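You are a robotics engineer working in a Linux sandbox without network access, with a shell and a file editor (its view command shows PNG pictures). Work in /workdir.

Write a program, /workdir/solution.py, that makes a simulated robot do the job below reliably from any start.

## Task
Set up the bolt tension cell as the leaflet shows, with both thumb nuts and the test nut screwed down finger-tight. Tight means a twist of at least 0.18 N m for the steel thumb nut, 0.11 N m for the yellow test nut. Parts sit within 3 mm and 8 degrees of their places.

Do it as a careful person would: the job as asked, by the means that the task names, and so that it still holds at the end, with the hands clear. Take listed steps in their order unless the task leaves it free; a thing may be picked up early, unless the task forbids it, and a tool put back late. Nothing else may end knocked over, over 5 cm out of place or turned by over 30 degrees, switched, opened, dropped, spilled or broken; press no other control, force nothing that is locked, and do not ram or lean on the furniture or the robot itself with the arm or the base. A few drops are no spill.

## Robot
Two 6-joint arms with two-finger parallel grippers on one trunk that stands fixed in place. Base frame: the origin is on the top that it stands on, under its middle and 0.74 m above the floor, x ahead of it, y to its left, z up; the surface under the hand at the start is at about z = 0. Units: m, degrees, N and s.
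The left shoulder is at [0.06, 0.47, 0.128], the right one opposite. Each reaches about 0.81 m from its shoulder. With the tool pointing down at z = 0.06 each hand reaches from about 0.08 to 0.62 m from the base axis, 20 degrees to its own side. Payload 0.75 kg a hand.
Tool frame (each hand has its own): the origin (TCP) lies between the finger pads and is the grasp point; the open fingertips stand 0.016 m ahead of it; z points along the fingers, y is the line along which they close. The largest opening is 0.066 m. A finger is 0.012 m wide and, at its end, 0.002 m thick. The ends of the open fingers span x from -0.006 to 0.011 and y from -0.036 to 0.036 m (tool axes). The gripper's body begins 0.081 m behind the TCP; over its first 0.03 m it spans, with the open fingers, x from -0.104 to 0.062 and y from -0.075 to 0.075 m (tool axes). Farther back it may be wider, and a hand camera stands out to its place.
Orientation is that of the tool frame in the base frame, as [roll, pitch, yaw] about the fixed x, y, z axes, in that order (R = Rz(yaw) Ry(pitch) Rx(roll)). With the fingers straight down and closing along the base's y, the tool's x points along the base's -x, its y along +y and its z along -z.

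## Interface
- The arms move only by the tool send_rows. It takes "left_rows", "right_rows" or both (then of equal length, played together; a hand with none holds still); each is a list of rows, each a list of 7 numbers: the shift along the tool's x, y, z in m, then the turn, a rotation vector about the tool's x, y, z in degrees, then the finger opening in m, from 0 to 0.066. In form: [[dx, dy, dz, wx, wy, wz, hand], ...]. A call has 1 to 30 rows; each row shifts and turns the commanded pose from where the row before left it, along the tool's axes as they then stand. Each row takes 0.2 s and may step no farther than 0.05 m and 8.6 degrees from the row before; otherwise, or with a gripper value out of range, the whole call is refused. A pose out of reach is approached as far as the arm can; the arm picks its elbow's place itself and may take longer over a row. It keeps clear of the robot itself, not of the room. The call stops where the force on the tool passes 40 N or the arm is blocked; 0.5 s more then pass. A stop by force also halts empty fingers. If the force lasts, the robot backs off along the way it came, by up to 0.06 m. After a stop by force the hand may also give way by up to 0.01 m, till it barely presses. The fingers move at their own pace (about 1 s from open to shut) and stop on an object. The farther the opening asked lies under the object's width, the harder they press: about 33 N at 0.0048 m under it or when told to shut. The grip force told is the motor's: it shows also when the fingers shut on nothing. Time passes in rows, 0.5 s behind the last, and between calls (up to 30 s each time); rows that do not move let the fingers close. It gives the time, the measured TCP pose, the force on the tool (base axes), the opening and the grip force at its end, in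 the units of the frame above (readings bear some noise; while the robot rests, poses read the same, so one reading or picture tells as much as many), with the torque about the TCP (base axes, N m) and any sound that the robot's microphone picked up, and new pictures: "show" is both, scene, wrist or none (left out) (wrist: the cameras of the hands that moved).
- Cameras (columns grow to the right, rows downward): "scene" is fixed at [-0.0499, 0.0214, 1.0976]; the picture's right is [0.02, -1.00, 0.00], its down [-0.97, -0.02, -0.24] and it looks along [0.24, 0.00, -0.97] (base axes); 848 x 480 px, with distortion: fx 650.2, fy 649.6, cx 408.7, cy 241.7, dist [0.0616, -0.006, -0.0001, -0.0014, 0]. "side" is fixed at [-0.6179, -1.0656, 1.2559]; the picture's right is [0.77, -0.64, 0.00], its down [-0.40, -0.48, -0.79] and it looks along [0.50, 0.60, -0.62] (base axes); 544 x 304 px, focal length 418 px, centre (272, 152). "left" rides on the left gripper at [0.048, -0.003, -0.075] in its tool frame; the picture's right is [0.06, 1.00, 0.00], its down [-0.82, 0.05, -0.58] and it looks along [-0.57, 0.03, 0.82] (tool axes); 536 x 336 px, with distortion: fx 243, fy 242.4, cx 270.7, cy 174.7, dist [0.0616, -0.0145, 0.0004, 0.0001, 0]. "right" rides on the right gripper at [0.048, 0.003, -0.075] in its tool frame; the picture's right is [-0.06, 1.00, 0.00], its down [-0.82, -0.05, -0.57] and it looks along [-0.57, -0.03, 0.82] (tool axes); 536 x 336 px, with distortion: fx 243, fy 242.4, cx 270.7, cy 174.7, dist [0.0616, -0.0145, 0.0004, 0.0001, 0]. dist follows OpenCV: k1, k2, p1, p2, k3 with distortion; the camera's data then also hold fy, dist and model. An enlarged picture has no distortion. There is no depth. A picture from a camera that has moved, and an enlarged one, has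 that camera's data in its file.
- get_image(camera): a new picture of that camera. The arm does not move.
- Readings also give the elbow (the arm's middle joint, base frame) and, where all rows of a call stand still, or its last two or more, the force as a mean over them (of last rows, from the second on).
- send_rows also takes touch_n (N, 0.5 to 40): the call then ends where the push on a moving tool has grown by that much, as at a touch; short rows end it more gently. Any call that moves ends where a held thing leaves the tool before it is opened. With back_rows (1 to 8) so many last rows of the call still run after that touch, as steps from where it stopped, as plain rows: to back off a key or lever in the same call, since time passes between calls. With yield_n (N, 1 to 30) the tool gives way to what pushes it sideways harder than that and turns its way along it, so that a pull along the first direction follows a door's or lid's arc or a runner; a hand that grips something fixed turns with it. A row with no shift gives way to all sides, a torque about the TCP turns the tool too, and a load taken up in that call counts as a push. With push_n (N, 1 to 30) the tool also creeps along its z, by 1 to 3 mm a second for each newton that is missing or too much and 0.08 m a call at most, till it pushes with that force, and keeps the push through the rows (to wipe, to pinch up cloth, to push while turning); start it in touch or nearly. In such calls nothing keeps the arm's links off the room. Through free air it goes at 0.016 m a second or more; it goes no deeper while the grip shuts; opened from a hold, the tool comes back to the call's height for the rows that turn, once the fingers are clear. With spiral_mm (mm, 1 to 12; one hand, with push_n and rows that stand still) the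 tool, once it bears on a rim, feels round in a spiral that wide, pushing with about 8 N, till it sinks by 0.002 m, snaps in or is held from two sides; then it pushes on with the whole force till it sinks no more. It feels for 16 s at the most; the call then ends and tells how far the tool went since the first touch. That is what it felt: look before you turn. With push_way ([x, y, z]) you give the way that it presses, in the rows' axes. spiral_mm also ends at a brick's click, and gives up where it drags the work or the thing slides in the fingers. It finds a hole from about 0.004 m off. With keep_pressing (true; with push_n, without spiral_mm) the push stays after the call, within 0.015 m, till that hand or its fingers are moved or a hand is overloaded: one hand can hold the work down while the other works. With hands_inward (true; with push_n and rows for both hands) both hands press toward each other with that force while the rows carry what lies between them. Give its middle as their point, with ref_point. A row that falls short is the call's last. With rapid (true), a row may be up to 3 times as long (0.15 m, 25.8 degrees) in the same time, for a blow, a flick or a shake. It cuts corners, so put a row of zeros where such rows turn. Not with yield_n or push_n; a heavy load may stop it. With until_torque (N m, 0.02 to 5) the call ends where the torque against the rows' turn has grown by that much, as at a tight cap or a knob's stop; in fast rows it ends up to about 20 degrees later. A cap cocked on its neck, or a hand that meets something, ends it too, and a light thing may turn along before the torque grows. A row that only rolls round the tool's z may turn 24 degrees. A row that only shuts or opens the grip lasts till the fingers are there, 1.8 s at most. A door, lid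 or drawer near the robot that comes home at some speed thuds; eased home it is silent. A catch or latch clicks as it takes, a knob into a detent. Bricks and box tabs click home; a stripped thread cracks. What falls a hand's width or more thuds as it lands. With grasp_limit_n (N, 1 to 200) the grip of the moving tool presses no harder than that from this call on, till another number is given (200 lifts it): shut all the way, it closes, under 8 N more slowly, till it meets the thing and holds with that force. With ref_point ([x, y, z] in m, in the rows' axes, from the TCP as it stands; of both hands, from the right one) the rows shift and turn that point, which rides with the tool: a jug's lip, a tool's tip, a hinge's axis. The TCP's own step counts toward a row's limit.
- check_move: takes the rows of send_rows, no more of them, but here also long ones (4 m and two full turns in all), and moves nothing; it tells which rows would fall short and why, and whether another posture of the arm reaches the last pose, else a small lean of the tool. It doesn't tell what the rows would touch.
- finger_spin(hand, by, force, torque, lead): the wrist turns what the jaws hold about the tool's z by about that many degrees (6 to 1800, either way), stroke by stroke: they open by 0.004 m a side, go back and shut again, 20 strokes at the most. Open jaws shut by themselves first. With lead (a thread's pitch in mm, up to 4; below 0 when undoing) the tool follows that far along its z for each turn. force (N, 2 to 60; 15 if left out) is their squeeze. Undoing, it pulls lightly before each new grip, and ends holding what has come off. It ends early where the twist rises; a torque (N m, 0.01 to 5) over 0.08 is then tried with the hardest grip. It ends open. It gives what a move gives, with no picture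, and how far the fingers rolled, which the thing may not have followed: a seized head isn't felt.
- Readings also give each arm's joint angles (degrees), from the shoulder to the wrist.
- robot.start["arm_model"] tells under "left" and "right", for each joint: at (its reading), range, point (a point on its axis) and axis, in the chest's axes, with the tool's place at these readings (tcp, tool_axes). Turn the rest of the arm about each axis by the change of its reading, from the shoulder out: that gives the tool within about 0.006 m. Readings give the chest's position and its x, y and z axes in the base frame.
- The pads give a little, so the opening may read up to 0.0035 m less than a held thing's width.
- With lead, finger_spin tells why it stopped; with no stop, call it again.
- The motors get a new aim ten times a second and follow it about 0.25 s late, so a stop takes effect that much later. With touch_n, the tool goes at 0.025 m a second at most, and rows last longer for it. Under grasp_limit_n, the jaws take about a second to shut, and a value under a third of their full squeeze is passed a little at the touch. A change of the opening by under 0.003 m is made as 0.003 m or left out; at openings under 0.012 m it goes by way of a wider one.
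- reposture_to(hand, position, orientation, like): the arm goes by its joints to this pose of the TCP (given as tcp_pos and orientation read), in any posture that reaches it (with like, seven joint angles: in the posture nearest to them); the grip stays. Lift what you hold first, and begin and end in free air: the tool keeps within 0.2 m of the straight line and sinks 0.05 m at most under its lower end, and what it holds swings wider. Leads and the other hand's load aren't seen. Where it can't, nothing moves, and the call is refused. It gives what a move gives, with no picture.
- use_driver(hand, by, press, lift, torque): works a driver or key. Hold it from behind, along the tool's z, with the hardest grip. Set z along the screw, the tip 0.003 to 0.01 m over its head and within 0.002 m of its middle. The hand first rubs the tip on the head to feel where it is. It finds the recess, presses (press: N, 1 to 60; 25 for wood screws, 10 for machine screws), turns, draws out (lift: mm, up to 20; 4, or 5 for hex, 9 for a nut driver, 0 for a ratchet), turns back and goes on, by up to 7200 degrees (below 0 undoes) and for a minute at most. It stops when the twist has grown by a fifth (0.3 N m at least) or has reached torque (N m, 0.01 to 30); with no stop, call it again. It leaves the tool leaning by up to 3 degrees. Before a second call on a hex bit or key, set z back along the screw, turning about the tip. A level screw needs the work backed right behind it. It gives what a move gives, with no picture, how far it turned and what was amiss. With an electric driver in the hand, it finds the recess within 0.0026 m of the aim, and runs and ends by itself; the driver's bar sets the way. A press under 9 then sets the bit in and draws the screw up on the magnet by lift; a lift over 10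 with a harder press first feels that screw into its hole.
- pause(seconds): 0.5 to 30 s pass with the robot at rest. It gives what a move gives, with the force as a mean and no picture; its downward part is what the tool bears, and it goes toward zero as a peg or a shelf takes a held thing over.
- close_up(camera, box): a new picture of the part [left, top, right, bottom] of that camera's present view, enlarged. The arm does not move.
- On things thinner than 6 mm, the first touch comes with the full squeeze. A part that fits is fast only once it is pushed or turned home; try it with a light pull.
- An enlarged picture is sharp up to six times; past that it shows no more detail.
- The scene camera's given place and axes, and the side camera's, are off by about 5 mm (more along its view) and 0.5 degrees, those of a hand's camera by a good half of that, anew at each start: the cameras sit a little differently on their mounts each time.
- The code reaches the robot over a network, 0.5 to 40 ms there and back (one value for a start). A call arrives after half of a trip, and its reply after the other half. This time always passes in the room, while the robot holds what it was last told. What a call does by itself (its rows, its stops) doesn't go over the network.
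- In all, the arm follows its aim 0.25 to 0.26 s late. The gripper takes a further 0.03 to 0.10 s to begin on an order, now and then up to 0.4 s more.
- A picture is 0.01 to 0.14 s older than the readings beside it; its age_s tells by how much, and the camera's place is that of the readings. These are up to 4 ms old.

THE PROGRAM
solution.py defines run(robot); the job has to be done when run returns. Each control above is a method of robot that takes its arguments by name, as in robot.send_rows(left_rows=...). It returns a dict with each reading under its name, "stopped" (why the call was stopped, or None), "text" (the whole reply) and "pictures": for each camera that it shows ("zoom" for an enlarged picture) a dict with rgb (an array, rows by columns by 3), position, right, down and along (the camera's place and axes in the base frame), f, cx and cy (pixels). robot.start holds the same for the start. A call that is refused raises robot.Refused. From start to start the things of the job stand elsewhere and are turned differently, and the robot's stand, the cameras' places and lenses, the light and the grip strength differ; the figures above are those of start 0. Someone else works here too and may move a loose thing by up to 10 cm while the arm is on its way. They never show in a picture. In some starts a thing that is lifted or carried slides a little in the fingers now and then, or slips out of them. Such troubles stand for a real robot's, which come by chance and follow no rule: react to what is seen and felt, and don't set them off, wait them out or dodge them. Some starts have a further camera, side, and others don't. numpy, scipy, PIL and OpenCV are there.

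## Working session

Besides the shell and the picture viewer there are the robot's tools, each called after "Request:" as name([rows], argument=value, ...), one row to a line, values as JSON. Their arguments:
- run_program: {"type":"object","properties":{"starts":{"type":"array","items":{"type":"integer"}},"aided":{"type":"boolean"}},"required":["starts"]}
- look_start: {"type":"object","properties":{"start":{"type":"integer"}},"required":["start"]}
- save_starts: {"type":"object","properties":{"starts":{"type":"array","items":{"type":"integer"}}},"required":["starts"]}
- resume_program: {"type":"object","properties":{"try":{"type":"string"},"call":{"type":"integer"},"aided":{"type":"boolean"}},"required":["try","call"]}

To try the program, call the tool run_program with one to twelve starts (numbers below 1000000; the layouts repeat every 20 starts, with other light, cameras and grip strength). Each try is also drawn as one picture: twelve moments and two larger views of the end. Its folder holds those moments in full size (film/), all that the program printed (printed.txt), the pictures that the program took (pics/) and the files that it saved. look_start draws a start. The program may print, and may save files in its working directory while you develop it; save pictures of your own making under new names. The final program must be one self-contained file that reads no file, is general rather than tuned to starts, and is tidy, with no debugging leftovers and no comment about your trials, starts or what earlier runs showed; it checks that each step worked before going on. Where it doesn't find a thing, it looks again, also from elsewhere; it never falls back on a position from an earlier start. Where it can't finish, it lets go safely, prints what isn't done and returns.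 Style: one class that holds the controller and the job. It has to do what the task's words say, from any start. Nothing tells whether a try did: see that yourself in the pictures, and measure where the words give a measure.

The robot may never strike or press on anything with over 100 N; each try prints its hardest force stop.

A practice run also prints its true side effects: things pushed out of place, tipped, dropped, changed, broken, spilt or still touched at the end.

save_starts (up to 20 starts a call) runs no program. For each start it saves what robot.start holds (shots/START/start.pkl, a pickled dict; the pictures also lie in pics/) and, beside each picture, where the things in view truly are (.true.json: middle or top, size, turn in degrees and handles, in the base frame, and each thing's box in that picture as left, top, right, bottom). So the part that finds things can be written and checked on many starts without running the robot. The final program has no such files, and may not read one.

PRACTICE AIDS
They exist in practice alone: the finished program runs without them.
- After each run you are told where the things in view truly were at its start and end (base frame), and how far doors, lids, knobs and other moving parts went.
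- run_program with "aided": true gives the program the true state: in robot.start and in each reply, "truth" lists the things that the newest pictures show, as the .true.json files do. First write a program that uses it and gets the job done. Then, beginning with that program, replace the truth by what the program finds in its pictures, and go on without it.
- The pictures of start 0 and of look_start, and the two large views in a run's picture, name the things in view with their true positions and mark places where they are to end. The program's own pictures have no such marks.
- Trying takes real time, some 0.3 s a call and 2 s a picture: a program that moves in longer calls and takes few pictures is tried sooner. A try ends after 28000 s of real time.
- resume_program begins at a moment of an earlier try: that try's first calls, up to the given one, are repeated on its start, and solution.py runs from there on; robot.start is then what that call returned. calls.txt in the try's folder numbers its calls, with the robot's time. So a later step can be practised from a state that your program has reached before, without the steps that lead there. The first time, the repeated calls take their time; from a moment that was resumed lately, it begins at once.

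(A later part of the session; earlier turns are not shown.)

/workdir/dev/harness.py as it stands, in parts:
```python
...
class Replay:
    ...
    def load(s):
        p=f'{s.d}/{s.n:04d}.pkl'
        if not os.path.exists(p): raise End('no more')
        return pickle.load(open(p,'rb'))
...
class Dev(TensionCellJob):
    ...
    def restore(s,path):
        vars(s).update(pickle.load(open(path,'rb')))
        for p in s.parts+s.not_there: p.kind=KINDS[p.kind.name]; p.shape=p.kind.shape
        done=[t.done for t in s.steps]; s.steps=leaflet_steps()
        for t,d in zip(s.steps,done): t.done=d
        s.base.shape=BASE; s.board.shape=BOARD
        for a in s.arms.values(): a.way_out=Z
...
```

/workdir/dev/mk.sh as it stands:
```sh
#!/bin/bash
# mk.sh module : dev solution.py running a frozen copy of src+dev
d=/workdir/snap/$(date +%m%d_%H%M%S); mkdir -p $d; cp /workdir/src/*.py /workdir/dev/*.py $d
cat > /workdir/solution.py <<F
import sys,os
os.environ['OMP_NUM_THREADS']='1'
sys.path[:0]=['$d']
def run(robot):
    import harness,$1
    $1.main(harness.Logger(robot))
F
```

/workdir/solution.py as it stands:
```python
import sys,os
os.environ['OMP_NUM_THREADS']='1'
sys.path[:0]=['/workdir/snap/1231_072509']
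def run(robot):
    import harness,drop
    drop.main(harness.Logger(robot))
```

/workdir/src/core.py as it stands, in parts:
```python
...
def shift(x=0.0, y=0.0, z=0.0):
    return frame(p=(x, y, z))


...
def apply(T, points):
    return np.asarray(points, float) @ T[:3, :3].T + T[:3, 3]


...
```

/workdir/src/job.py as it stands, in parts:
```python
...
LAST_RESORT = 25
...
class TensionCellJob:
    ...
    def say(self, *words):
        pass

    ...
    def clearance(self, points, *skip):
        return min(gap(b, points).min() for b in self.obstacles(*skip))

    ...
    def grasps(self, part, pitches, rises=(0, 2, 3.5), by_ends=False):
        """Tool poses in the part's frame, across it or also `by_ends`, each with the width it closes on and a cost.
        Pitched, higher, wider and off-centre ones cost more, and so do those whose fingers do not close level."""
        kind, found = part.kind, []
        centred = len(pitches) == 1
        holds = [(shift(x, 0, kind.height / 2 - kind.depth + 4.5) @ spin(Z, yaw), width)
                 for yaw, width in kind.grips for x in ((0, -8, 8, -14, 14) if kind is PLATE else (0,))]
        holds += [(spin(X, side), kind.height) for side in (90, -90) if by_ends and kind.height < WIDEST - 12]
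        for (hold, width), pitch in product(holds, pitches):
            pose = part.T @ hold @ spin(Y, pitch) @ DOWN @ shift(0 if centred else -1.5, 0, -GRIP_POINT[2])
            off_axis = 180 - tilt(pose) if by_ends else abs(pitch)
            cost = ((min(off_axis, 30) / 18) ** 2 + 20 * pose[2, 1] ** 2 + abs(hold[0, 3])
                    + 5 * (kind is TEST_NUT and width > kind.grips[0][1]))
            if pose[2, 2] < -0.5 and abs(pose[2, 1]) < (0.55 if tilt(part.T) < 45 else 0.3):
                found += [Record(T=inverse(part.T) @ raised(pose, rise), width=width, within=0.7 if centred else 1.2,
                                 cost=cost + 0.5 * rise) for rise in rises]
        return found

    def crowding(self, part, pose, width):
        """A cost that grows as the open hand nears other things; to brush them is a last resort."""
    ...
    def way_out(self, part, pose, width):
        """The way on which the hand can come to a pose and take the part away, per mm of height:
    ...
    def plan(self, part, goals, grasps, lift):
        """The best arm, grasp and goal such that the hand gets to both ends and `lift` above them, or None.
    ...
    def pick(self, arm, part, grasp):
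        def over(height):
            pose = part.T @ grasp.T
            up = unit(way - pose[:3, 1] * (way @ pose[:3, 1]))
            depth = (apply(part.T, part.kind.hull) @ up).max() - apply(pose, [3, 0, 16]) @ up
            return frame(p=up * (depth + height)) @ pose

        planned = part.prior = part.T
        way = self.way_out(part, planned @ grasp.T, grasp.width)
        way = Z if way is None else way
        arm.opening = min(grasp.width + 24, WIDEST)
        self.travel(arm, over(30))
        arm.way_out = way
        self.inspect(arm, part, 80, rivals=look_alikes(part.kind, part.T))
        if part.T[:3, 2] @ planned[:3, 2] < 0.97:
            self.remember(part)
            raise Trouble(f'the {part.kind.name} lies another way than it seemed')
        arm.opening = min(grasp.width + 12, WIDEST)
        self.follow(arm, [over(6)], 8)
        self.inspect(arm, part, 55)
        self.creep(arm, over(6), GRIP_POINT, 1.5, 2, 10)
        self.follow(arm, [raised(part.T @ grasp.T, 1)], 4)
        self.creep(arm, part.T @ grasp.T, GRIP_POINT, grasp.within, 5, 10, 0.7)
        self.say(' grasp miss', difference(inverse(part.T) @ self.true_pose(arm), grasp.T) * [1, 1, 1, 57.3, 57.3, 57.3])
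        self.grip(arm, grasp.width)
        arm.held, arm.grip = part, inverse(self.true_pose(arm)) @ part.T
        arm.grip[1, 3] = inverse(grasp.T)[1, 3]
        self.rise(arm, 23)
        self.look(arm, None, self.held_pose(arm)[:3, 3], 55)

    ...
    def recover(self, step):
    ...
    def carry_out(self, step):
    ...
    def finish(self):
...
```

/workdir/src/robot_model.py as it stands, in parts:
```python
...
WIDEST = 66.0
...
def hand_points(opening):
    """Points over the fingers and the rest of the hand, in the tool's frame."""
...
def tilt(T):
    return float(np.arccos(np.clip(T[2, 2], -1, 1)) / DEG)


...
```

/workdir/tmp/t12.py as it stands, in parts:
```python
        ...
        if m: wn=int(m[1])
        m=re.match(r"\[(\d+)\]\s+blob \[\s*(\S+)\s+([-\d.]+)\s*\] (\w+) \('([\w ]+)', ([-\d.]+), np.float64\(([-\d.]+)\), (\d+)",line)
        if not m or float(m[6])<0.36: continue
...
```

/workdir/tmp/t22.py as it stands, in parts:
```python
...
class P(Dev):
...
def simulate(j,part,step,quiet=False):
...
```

View /workdir/tmp/a.png

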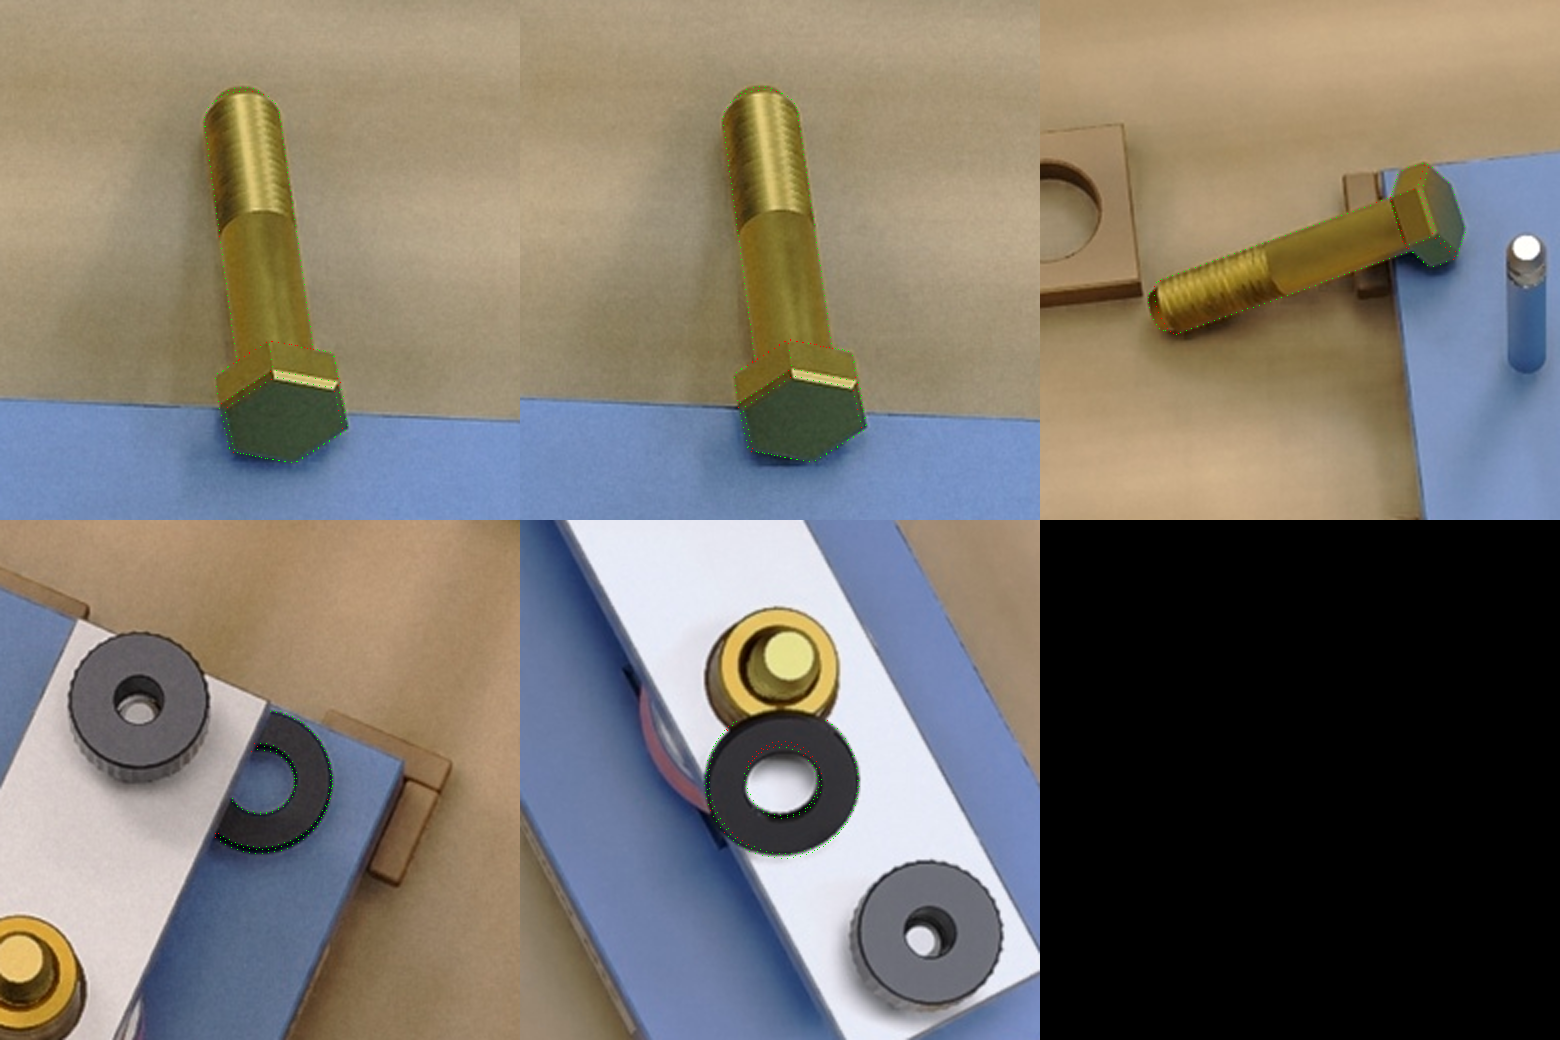

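```bash
cd /workdir; cat > tmp/t26.py <<'E'
from t22 import *
for run,n,T in (('024_start153',350,None),('023_start123',320,None),('023_start135',583,None),('024_start156',689,None),('024_start156',689,shift(290.53,-99.55,36)),('024_start156',689,shift(293,-55,36)),('024_start156',689,shift(330,-10,36)),('021_start83',425,None),('021_start84',234,None),('021_start95',612,None)):
    r=Replay(run); j=P(r); j.restore(f'/workdir/runs/{run}/log/state_{n:04d}.pkl')
    part=j.not_there.pop(); j.parts.append(part); step=next(s for s in j.steps if not s.done); j.setbacks=0
    if T is not None: part.T=T
    print(run,part.kind.name,part.T[:3,3],tilt(part.T))
    op=j.pick
    def pk(arm,part,g): print('      way',j.way_out(part,part.T@g.T,g.width),'off',g.T[:3,3]); op(arm,part,g)
    j.pick=pk
    simulate(j,part,step)
E
./py tmp/t26.py | sed 's/np.float64//g'; sed -n '808,816p' runs/024_start140/calls.txt | cut -c1-150; head -3 runs/024_start140/calls.txt | cut -c1-200
```

```text
024_start153 plate [ 328.72 -116.08   39.  ] 0.0
      way [0. 0. 1.] off [-16.35   0.    12.35]
   plate     direct right w 40 [ 328.72 -116.08   39.  ] 0 -> [305.02 -37.85  76.  ] 0 tool tilt 20 20 gc 15.2 clr [(0.5), (5.4)] 0.3s
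023_start123 plate [387.85 -51.67  19.9 ] 8.41025701786201
      way [0. 0. 1.] off [-1.5   0.29 14.48]
   plate     direct right w 40 [387.85 -51.67  19.9 ] 8 -> [313.26 -34.99  76.  ] 0 tool tilt 8 0 gc 1.4 clr [(-0.7), (4.9)] 5.4s
023_start135 plate [ 388.28 -104.95   21.87] 9.113589344121761
      way [0. 0. 1.] off [ 8.43 -0.   12.59]
   plate     direct right w 40 [ 388.28 -104.95   21.87] 9 -> [313.65 -34.79  76.  ] 0 tool tilt 13 10 gc 8.8 clr [(1.1), (4.4)] 0.8s
024_start156 washer [ 308.73 -110.03   47.32] 68.17285652832587
      way [ 0.32 -0.62  1.  ] off [ 9.14 -1.94  8.89]
   washer    MOVE right w 27.4 [ 308.73 -110.03   47.32] 68 -> [206.34 -65.67  18.  ] 0 tool tilt 35 35 gc 5.0 clr [(2.4), (0.7)] 8.9s
      way [0. 0. 1.] off [-1.06 -1.06 14.5 ]
   washer    direct right w 27.4 [206.34 -65.67  14.  ] 0 -> [311.18 -35.11  96.  ] 0 tool tilt 0 0 gc 1.8 clr [(0.9), (7.7)] 0.8s
024_start156 washer [290.53 -99.55  36.  ] 0.0
      way [-0.51 -0.14  1.  ] off [-6.27 -1.68 12.51]
   washer    MOVE right w 27.4 [290.53 -99.55  36.  ] 0 -> [206.34 -65.67  18.  ] 0 tool tilt 28 28 gc 4.2 clr [(-0.4), (3.6)] 168.8s
      way [0. 0. 1.] off [-1.3  -0.75 14.5 ]
   washer    direct right w 27.4 [206.34 -65.67  14.  ] 0 -> [311.18 -35.11  96.  ] 0 tool tilt 0 0 gc 1.8 clr [(0.9), (8.0)] 0.7s
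024_start156 washer [293. -55.  36.] 0.0
   !! the washer cannot be taken where it seems to be 5.184861183166504
024_start156 washer [330. -10.  36.] 0.0
      way None off [ 0.39  1.45 14.5 ]
   washer    direct right w 27.4 [330. -10.  36.] 0 -> [311.18 -35.11  96.  ] 0 tool tilt 0 0 gc 1.8 clr [(-2.0), (8.0)] 5.8s
021_start83 thumb nut [ 352.83 -174.47   19.55] 180.0
      way [0. 0. 1.] off [-8.22  0.   -7.41]
   thumb nut MOVE right w 26 [ 352.83 -174.47   19.55] 180 -> [207.97 -65.82  29.05] 90 tool tilt 40 50 gc 3.8 clr [(1.4), (6.5)] 9.6s
      way [0. 0. 1.] off [8.15 0.   9.59]
   thumb nut MOVE right w 26 [207.97 -65.82  25.05] 90 -> [207.97 -65.82  23.55] 0 tool tilt 35 55 gc 2.8 clr [(7.0), (4.8)] 1.2s
      way [0. 0. 1.] off [ 0.    0.   13.05]
   thumb nut direct right w 26 [207.97 -65.82  19.55] 0 -> [313.08 -90.33  88.55] 0 tool tilt 0 0 gc 0.0 clr [(5.0), (5.1)] 0.1s
021_start84 ring [350.73 -22.9   56.  ] 89.9999999999427
      way [0. 0. 1.] off [ 7.28 -1.95  9.65]
   ring      MOVE right w 43.4 [350.73 -22.9   56.  ] 90 -> [237.59 114.17  27.  ] 0 tool tilt 56 35 gc 4.1 clr [(2.5), (10.4)] 4.6s
      way [0. 0. 1.] off [-0.22 -0.37 12.59]
   ring      direct left w 43.4 [237.59 114.17  23.  ] 0 -> [311.7  -36.27  59.  ] 0 tool tilt 10 10 gc 0.3 clr [(6.7), (7.3)] 0.1s
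021_start95 test nut [442.73 -70.15  15.44] 29.69519830302604
      way [0. 0. 1.] off [-5.56  8.88 11.74]
   test nut  MOVE right w 20.8 [442.73 -70.15  15.44] 30 -> [204.16  -1.71  21.4 ] 0 tool tilt 31 60 gc 9.8 clr [(-0.0), (5.5)] 4.4s
      way [0. 0. 1.] off [-0.   0.  12.9]
   test nut  direct right w 18 [204.16  -1.71  17.4 ] 0 -> [309.25 -31.37 103.4 ] 0 tool tilt 0 0 gc 0.0 clr [(2.7), (2.7)] 0.1s
808 1097.3 s close_up
809 1104.2 s send_rows
810 1105.3 s send_rows
811 1106.7 s send_rows
812 1107.4 s reposture_to
813 1108.2 s reposture_to
814 1109.3 s send_rows
815 1111.8 s send_rows
816 1111.9 s close_up
1 1.0 s reposture_to
2 1.7 s reposture_to
3 6.7 s send_rows
```

```bash
cd /workdir; grep -n "def crowding" -A 52 src/job.py
```

```text
548:    def crowding(self, part, pose, width):
549-        """A cost that grows as the open hand nears other things; to brush them is a last resort."""
550-        key = (*np.round(pose[:3].ravel(), 1), width)
551-        if key not in self.crowded:
552-            points, body = apply(pose, hand_points(min(width + 12, WIDEST))), apply(pose, HAND_BODY)
553-            short = 0.5 - self.clearance(points, part)
554-            self.crowded[key] = (np.inf if short > 3 else (short > 0) * (LAST_RESORT + 10 * short)
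555-                                 + 0.3 * max(6 - self.clearance(points + 6 * Z, part), 0) ** 2
556-                                 + 0.1 * max(8 - self.clearance(body, part), 0) ** 2
557-                                 + 0.01 * max(30 - gap(self.stand, body).min(), 0) ** 2)
558-        return self.crowded[key]
559-
560-    def way_out(self, part, pose, width):
561-        """The way on which the hand can come to a pose and take the part away, per mm of height:
562-        straight up or, where another part is overhead, back along the fingers. None if both are barred."""
563-        points = np.vstack([apply(pose, hand_points(min(width + 12, WIDEST))), apply(part.T, part.kind.hull)])
564-        for way in (Z, pose[:3, 2] / pose[2, 2]):
565-            path = np.array([15 * way, 25 * way, 25 * way + 15 * Z, 25 * way + 30 * Z])
566-            if self.clearance(points + path[:, None], part) > -1.5:
567-                return way
568-        return None
569-
570-    def plan(self, part, goals, grasps, lift):
571-        """The best arm, grasp and goal such that the hand gets to both ends and `lift` above them, or None.
572-        After setbacks chance has a say, so that what has failed is not simply repeated."""
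573-        if not grasps:
574-            return None
575-        tools = np.array([g.T for g in grasps])
576-        picks, places = part.T @ tools, np.array(goals) @ tools[:, None]
577-        options = []
578-        for arm in self.arms.values():
579-            swing = np.abs(joints_for(arm.side, places)[..., 5] - joints_for(arm.side, picks)[:, None, 5])
580-            costs = ((self.strain(arm, picks, 45) + [g.cost for g in grasps])[:, None]
581-                     + self.strain(arm, places, lift) + 0.05 * swing + self.setbacks * self.chance.random((len(grasps), 1)))
582-            options += [(costs[i, j], arm, i, j) for i, j in zip(*np.nonzero(np.isfinite(costs)))]
583-        best = Record(cost=np.inf)
584-        for cost, arm, i, j in sorted(options, key=lambda o: o[0]):
585-            if cost >= best.cost:
586-                break
587-            for pose in (picks[i], places[i, j]):
588-                if cost < best.cost:
589-                    cost += self.crowding(part, pose, grasps[i].width)
590-            if cost < best.cost and self.way_out(part, picks[i], grasps[i].width) is None:
591-                cost += 2 * LAST_RESORT
592-            if cost < best.cost:
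593-                best = Record(cost=cost, arm=arm, start=part.T, grasp=grasps[i], goal=goals[j])
594-        return best if np.isfinite(best.cost) else None
595-
596-    def strain(self, arm, poses, lift):
597-        """A cost that grows as poses, and those above them, near the arm's limits."""
598-        sample = frame(DOWN[:3, :3], poses.reshape(-1, 4, 4)[0, :3, 3])
599-        wrist_error = apply(self.reading_for(arm, sample), -LINKS[5]) - apply(sample, -LINKS[5])
600-        q = joints_for(arm.side, frame(p=wrist_error) @ np.array([poses, raised(poses, lift)]))
```

```bash
cd /workdir; cat > tmp/edit3.py <<'E'
def sub(path,a,b,n=1):
    s=open(path).read(); assert s.count(a)==n,(s.count(a),a); open(path,'w').write(s.replace(a,b))
J='src/job.py'
a=open(J).read(); i=a.index("    def way_out(self"); k=a.index("    def plan(self")
open(J,'w').write(a[:i]+'''    def ways_out(self, part, grasp):
        """The clear ways, per mm of height, on which the hand can come and take the part away:
        straight up, or back along the fingers, as is needed where something is overhead."""
        if grasp.ways is None:
            pose = part.T @ grasp.T
            points = np.vstack([apply(pose, hand_points(min(grasp.width + 12, WIDEST))), apply(part.T, part.kind.hull)])
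            paths = [(way, np.outer([15, 25, 25, 25], way) + np.outer([0, 0, 15, 30], Z))
                     for way in (Z, pose[:3, 2] / pose[2, 2])]
            grasp.ways = [way for way, path in paths if self.clearance(points + path[:, None], part) > -1.5]
        return grasp.ways

'''+a[k:])
sub(J,'''            for pose in (picks[i], places[i, j]):
                if cost < best.cost:
                    cost += self.crowding(part, pose, grasps[i].width)
            if cost < best.cost and self.way_out(part, picks[i], grasps[i].width) is None:
                cost += 2 * LAST_RESORT
''','''            cost += self.crowding(part, picks[i], grasps[i].width)
            if cost < best.cost and not self.ways_out(part, grasps[i]):
                cost += 2 * LAST_RESORT
            if cost < best.cost:
                cost += self.crowding(part, places[i, j], grasps[i].width)
''')
sub(J,'''        way = self.way_out(part, planned @ grasp.T, grasp.width)
        way = Z if way is None else way
''','''        way = [*self.ways_out(part, grasp), Z][0]
''')
sub(J,"cost=cost + 0.5 * rise) for rise in rises]","cost=cost + 0.5 * rise, ways=None) for rise in rises]")
sub('tmp/t26.py',"j.way_out(part,part.T@g.T,g.width)","g.ways")
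E
./py tmp/edit3.py; ./py tmp/t26.py | sed 's/np.float64//g' | cut -c1-190
cat > dev/res.py <<'E'
"""resumes a recorded state (by start number) and finishes that one step"""
from harness import *
STATES={140:('024_start140',812),142:('024_start142',137),153:('024_start153',339),156:('024_start156',502),123:('023_start123',None),125:('023_start125',678),135:('023_start135',None)}
def main(robot):
    run,n=STATES[int(os.getcwd().split('start')[-1].split('_')[0])]
    now=robot.start; robot.start=pickle.load(open(f'/workdir/runs/{run}/log/0000.pkl','rb'))[2]
    j=Dev(robot); j.restore(f'/workdir/runs/{run}/log/state_{n:04d}.pkl'); j.tighten=lambda *a:None
    step=next(s for s in j.steps if not s.done)
    try:
        try: j.recover(step); j.carry_out(step)
        except Trouble as e: print('Giving up',e)
        j.finish()
    except Exception:
        j.say(traceback.format_exc()); raise
E
sed -i 's/^        st={k:v for k,v in vars(s).items() if k!=.robot.}/        st={k:v for k,v in vars(s).items() if k not in("robot","tighten")}/' dev/harness.py; grep -n "st={" dev/harness.py; grep -n "DROP plate" -A2 runs/023_start123/say.txt runs/023_start135/say.txt | cut -c1-120
```

```text
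024_start153 plate [ 328.72 -116.08   39.  ] 0.0
      way [array([0., 0., 1.]), array([-0.19, -0.31,  1.  ])] off [-16.35   0.    12.35]
   plate     direct right w 40 [ 328.72 -116.08   39.  ] 0 -> [305.02 -37.85  76.  ] 0 tool tilt 20 20 gc 15.2 clr [(0.5), (5.4)] 0.4s
023_start123 plate [387.85 -51.67  19.9 ] 8.41025701786201
      way [array([0., 0., 1.]), array([ 0.15, -0.01,  1.  ])] off [-1.5   0.29 14.48]
   plate     direct right w 40 [387.85 -51.67  19.9 ] 8 -> [313.26 -34.99  76.  ] 0 tool tilt 8 0 gc 1.4 clr [(-0.7), (4.9)] 5.0s
023_start135 plate [ 388.28 -104.95   21.87] 9.113589344121761
      way [array([0., 0., 1.]), array([0.2 , 0.13, 1.  ])] off [ 8.43 -0.   12.59]
   plate     direct right w 40 [ 388.28 -104.95   21.87] 9 -> [313.65 -34.79  76.  ] 0 tool tilt 13 10 gc 8.8 clr [(1.1), (4.4)] 0.8s
024_start156 washer [ 308.73 -110.03   47.32] 68.17285652832587
      way [array([ 0.32, -0.62,  1.  ])] off [ 9.14 -1.94  8.89]
   washer    MOVE right w 27.4 [ 308.73 -110.03   47.32] 68 -> [206.34 -65.67  18.  ] 0 tool tilt 35 35 gc 5.0 clr [(2.4), (0.7)] 8.5s
      way [array([0., 0., 1.]), array([-0., -0.,  1.])] off [-1.06 -1.06 14.5 ]
   washer    direct right w 27.4 [206.34 -65.67  14.  ] 0 -> [311.18 -35.11  96.  ] 0 tool tilt 0 0 gc 1.8 clr [(0.9), (7.7)] 0.8s
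024_start156 washer [290.53 -99.55  36.  ] 0.0
      way [array([-0.51, -0.14,  1.  ])] off [-6.27 -1.68 12.51]
   washer    MOVE right w 27.4 [290.53 -99.55  36.  ] 0 -> [206.34 -65.67  18.  ] 0 tool tilt 28 28 gc 4.2 clr [(-0.4), (3.6)] 17.1s
      way [array([0., 0., 1.]), array([-0.,  0.,  1.])] off [-1.3  -0.75 14.5 ]
   washer    direct right w 27.4 [206.34 -65.67  14.  ] 0 -> [311.18 -35.11  96.  ] 0 tool tilt 0 0 gc 1.8 clr [(0.9), (8.0)] 0.7s
024_start156 washer [293. -55.  36.] 0.0
   !! the washer cannot be taken where it seems to be 4.8505425453186035
024_start156 washer [330. -10.  36.] 0.0
      way [] off [ 0.39  1.45 14.5 ]
   washer    direct right w 27.4 [330. -10.  36.] 0 -> [311.18 -35.11  96.  ] 0 tool tilt 0 0 gc 1.8 clr [(-2.0), (8.0)] 4.5s
021_start83 thumb nut [ 352.83 -174.47   19.55] 180.0
      way [array([0., 0., 1.]), array([ 0.02, -0.84,  1.  ])] off [-8.22  0.   -7.41]
   thumb nut MOVE right w 26 [ 352.83 -174.47   19.55] 180 -> [207.97 -65.82  29.05] 90 tool tilt 40 50 gc 3.8 clr [(1.4), (6.5)] 8.1s
      way [array([0., 0., 1.]), array([-0.18,  0.68,  1.  ])] off [8.15 0.   9.59]
   thumb nut MOVE right w 26 [207.97 -65.82  25.05] 90 -> [207.97 -65.82  23.55] 0 tool tilt 35 55 gc 2.8 clr [(7.0), (4.8)] 1.2s
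      way [array([0., 0., 1.]), array([-0., -0.,  1.])] off [ 0.    0.   13.05]
   thumb nut direct right w 26 [207.97 -65.82  19.55] 0 -> [313.08 -90.33  88.55] 0 tool tilt 0 0 gc 0.0 clr [(5.0), (5.1)] 0.1s
021_start84 ring [350.73 -22.9   56.  ] 89.9999999999427
      way [array([0., 0., 1.]), array([ 0.66, -1.35,  1.  ])] off [ 7.28 -1.95  9.65]
   ring      MOVE right w 43.4 [350.73 -22.9   56.  ] 90 -> [237.59 114.17  27.  ] 0 tool tilt 56 35 gc 4.1 clr [(2.5), (10.4)] 3.9s
      way [array([0., 0., 1.]), array([-0.09,  0.15,  1.  ])] off [-0.22 -0.37 12.59]
   ring      direct left w 43.4 [237.59 114.17  23.  ] 0 -> [311.7  -36.27  59.  ] 0 tool tilt 10 10 gc 0.3 clr [(6.7), (7.3)] 0.1s
021_start95 test nut [442.73 -70.15  15.44] 29.69519830302604
      way [array([0., 0., 1.]), array([-0.57,  0.21,  1.  ])] off [-5.56  8.88 11.74]
   test nut  MOVE right w 20.8 [442.73 -70.15  15.44] 30 -> [204.16  -1.71  21.4 ] 0 tool tilt 31 60 gc 9.8 clr [(-0.0), (5.5)] 3.6s
      way [array([0., 0., 1.]), array([0., 0., 1.])] off [-0.   0.  12.9]
   test nut  direct right w 18 [204.16  -1.71  17.4 ] 0 -> [309.25 -31.37 103.4 ] 0 tool tilt 0 0 gc 0.0 clr [(2.7), (2.7)] 0.0s
71:        st={k:v for k,v in vars(s).items() if k not in("robot","tighten")}
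runs/023_start123/say.txt:276:[302] ## DROP plate [315.55 -45.09 133.  ] 19 23
runs/023_start123/say.txt-277-[305] !! recover  None
runs/023_start123/say.txt-278-[305] == checkpoint recover t 441.2 cpu 93
--
runs/023_start135/say.txt:507:[568] ## DROP plate [ 326.27 -106.52  125.48] 13 23
runs/023_start135/say.txt-508-[571] !! recover  None
runs/023_start135/say.txt-509-[571] == checkpoint recover t 875.4 cpu 150
```

```bash
cd /workdir; sed -i "s/123:('023_start123',None)/123:('023_start123',305)/; s/135:('023_start135',None)/135:('023_start135',571)/" dev/res.py; dev/mk.sh res; cat solution.py
```

```text
import sys,os
os.environ['OMP_NUM_THREADS']='1'
sys.path[:0]=['/workdir/snap/1231_142941']
def run(robot):
    import harness,res
    res.main(harness.Logger(robot))
```

Request:
resume_program(try="024_start153", call=339)

```text
start 153: the program ran to its end; ended at 552 s after 44 calls; force stops 0; side effects: none; picture: runs/025_start153/film.png
truly, at the start (base frame, m): bolt head holder middle [0.186, -0.002, 0.024], turned 39.0 degrees; yellow test bolt middle [0.42, 0.174, 0.046], turned -118.0 degrees; load cell ring middle [0.451, 0.282, 0.019], turned 121.0 degrees; cell spacer sleeve middle [0.307, 0.117, 0.031], turned 57.0 degrees; cell spacer sleeve middle [0.185, -0.232, 0.031], turned 42.0 degrees; bearing plate middle [0.365, -0.235, 0.025], turned -90.0 degrees; brass bolt bush middle [0.327, 0.327, 0.024], turned 27.0 degrees; hardened washer middle [0.27, -0.185, 0.023], turned -90.0 degrees; steel thumb nut middle [0.214, 0.269, 0.02], turned -102.0 degrees; steel thumb nut middle [0.253, -0.348, 0.02], turned 76.0 degrees; yellow test nut middle [0.374, -0.38, 0.017], turned 38.0 degrees; tension cell base middle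 [0.31, -0.035, 0.05], turned -90.0 degrees; tension cell work board middle [0.31, -0.035, 0.013], turned -90.0 degrees; tension cell leaflet middle [0.545, -0.035, 0.133], turned -90.0 degrees
truly, at the end (base frame, m): bolt head holder middle [0.31, -0.035, 0.036], turned 90.0 degrees; yellow test bolt middle [0.31, -0.035, 0.074], turned -149.0 degrees; load cell ring middle [0.311, -0.036, 0.059], turned -160.0 degrees; cell spacer sleeve middle [0.311, 0.02, 0.053], turned 35.0 degrees; cell spacer sleeve middle [0.309, -0.09, 0.053], turned 34.0 degrees; bearing plate middle [0.31, -0.035, 0.076], turned -90.0 degrees; brass bolt bush middle [0.327, 0.327, 0.024], turned 27.0 degrees; hardened washer middle [0.27, -0.185, 0.023], turned -90.0 degrees; steel thumb nut middle [0.214, 0.269, 0.02], turned -102.0 degrees; steel thumb nut middle [0.253, -0.348, 0.02], turned 76.0 degrees; yellow test nut middle [0.374, -0.38, 0.017], turned 38.0 degrees; orange cloth middle [0.279, -0.532, 0.022], its own corners [[0.346, -0.505, 0.017], [0.326, -0.617, 0.022], [0.333, -0.561, 0.052], [0.242, -0.446, 0.001]], 22% lying open
Not done: thumb nut, thumb nut, bush, washer, test nut
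```

```bash
cd /workdir; ls; wc -l src/*.py; cat dev/mk.sh; cat dev/build.py
```

```text
dev
final_022.py
pics
py
runs
shots
snap
solution.py
src
src_old1
src_old2
src_old3
src_old4
src_old5
start0
tmp
  383 src/core.py
  192 src/finder.py
  999 src/job.py
  165 src/robot_model.py
  126 src/shapes.py
 1865 total
#!/bin/bash
# mk.sh module : dev solution.py running a frozen copy of src+dev
d=/workdir/snap/$(date +%m%d_%H%M%S); mkdir -p $d; cp /workdir/src/*.py /workdir/dev/*.py $d
cat > /workdir/solution.py <<F
import sys,os
os.environ['OMP_NUM_THREADS']='1'
sys.path[:0]=['$d']
def run(robot):
    import harness,$1
    $1.main(harness.Logger(robot))
F
"""build.py [out]: concatenates src into one self-contained file without the say lines"""
import sys,re,ast
head=open('/workdir/src/head.txt').read()
out=[head.rstrip('\n')+'\n']
for k,name in enumerate(('core','shapes','robot_model','finder','job')):
    s=open(f'/workdir/src/{name}.py').read()
    s=re.sub(r'^from (core|shapes|robot_model|finder) import \*\n','',s,flags=re.M).lstrip('\n')
    s=s.replace("    def say(self, *words):\n        pass\n\n","")
    s=re.sub(r'^\s*self\.say\(.*\n','',s,flags=re.M)
    out.append(s.rstrip('\n')+'\n')
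text=out[0]+'\n'+'\n\n'.join(out[1:])
ast.parse(text); assert 'self.say' not in text and 'robot.last' not in text
open(sys.argv[1] if len(sys.argv)>1 else '/workdir/solution.py','w').write(text)
print(len(text.splitlines()),'lines, longest',max(map(len,text.splitlines())))
```

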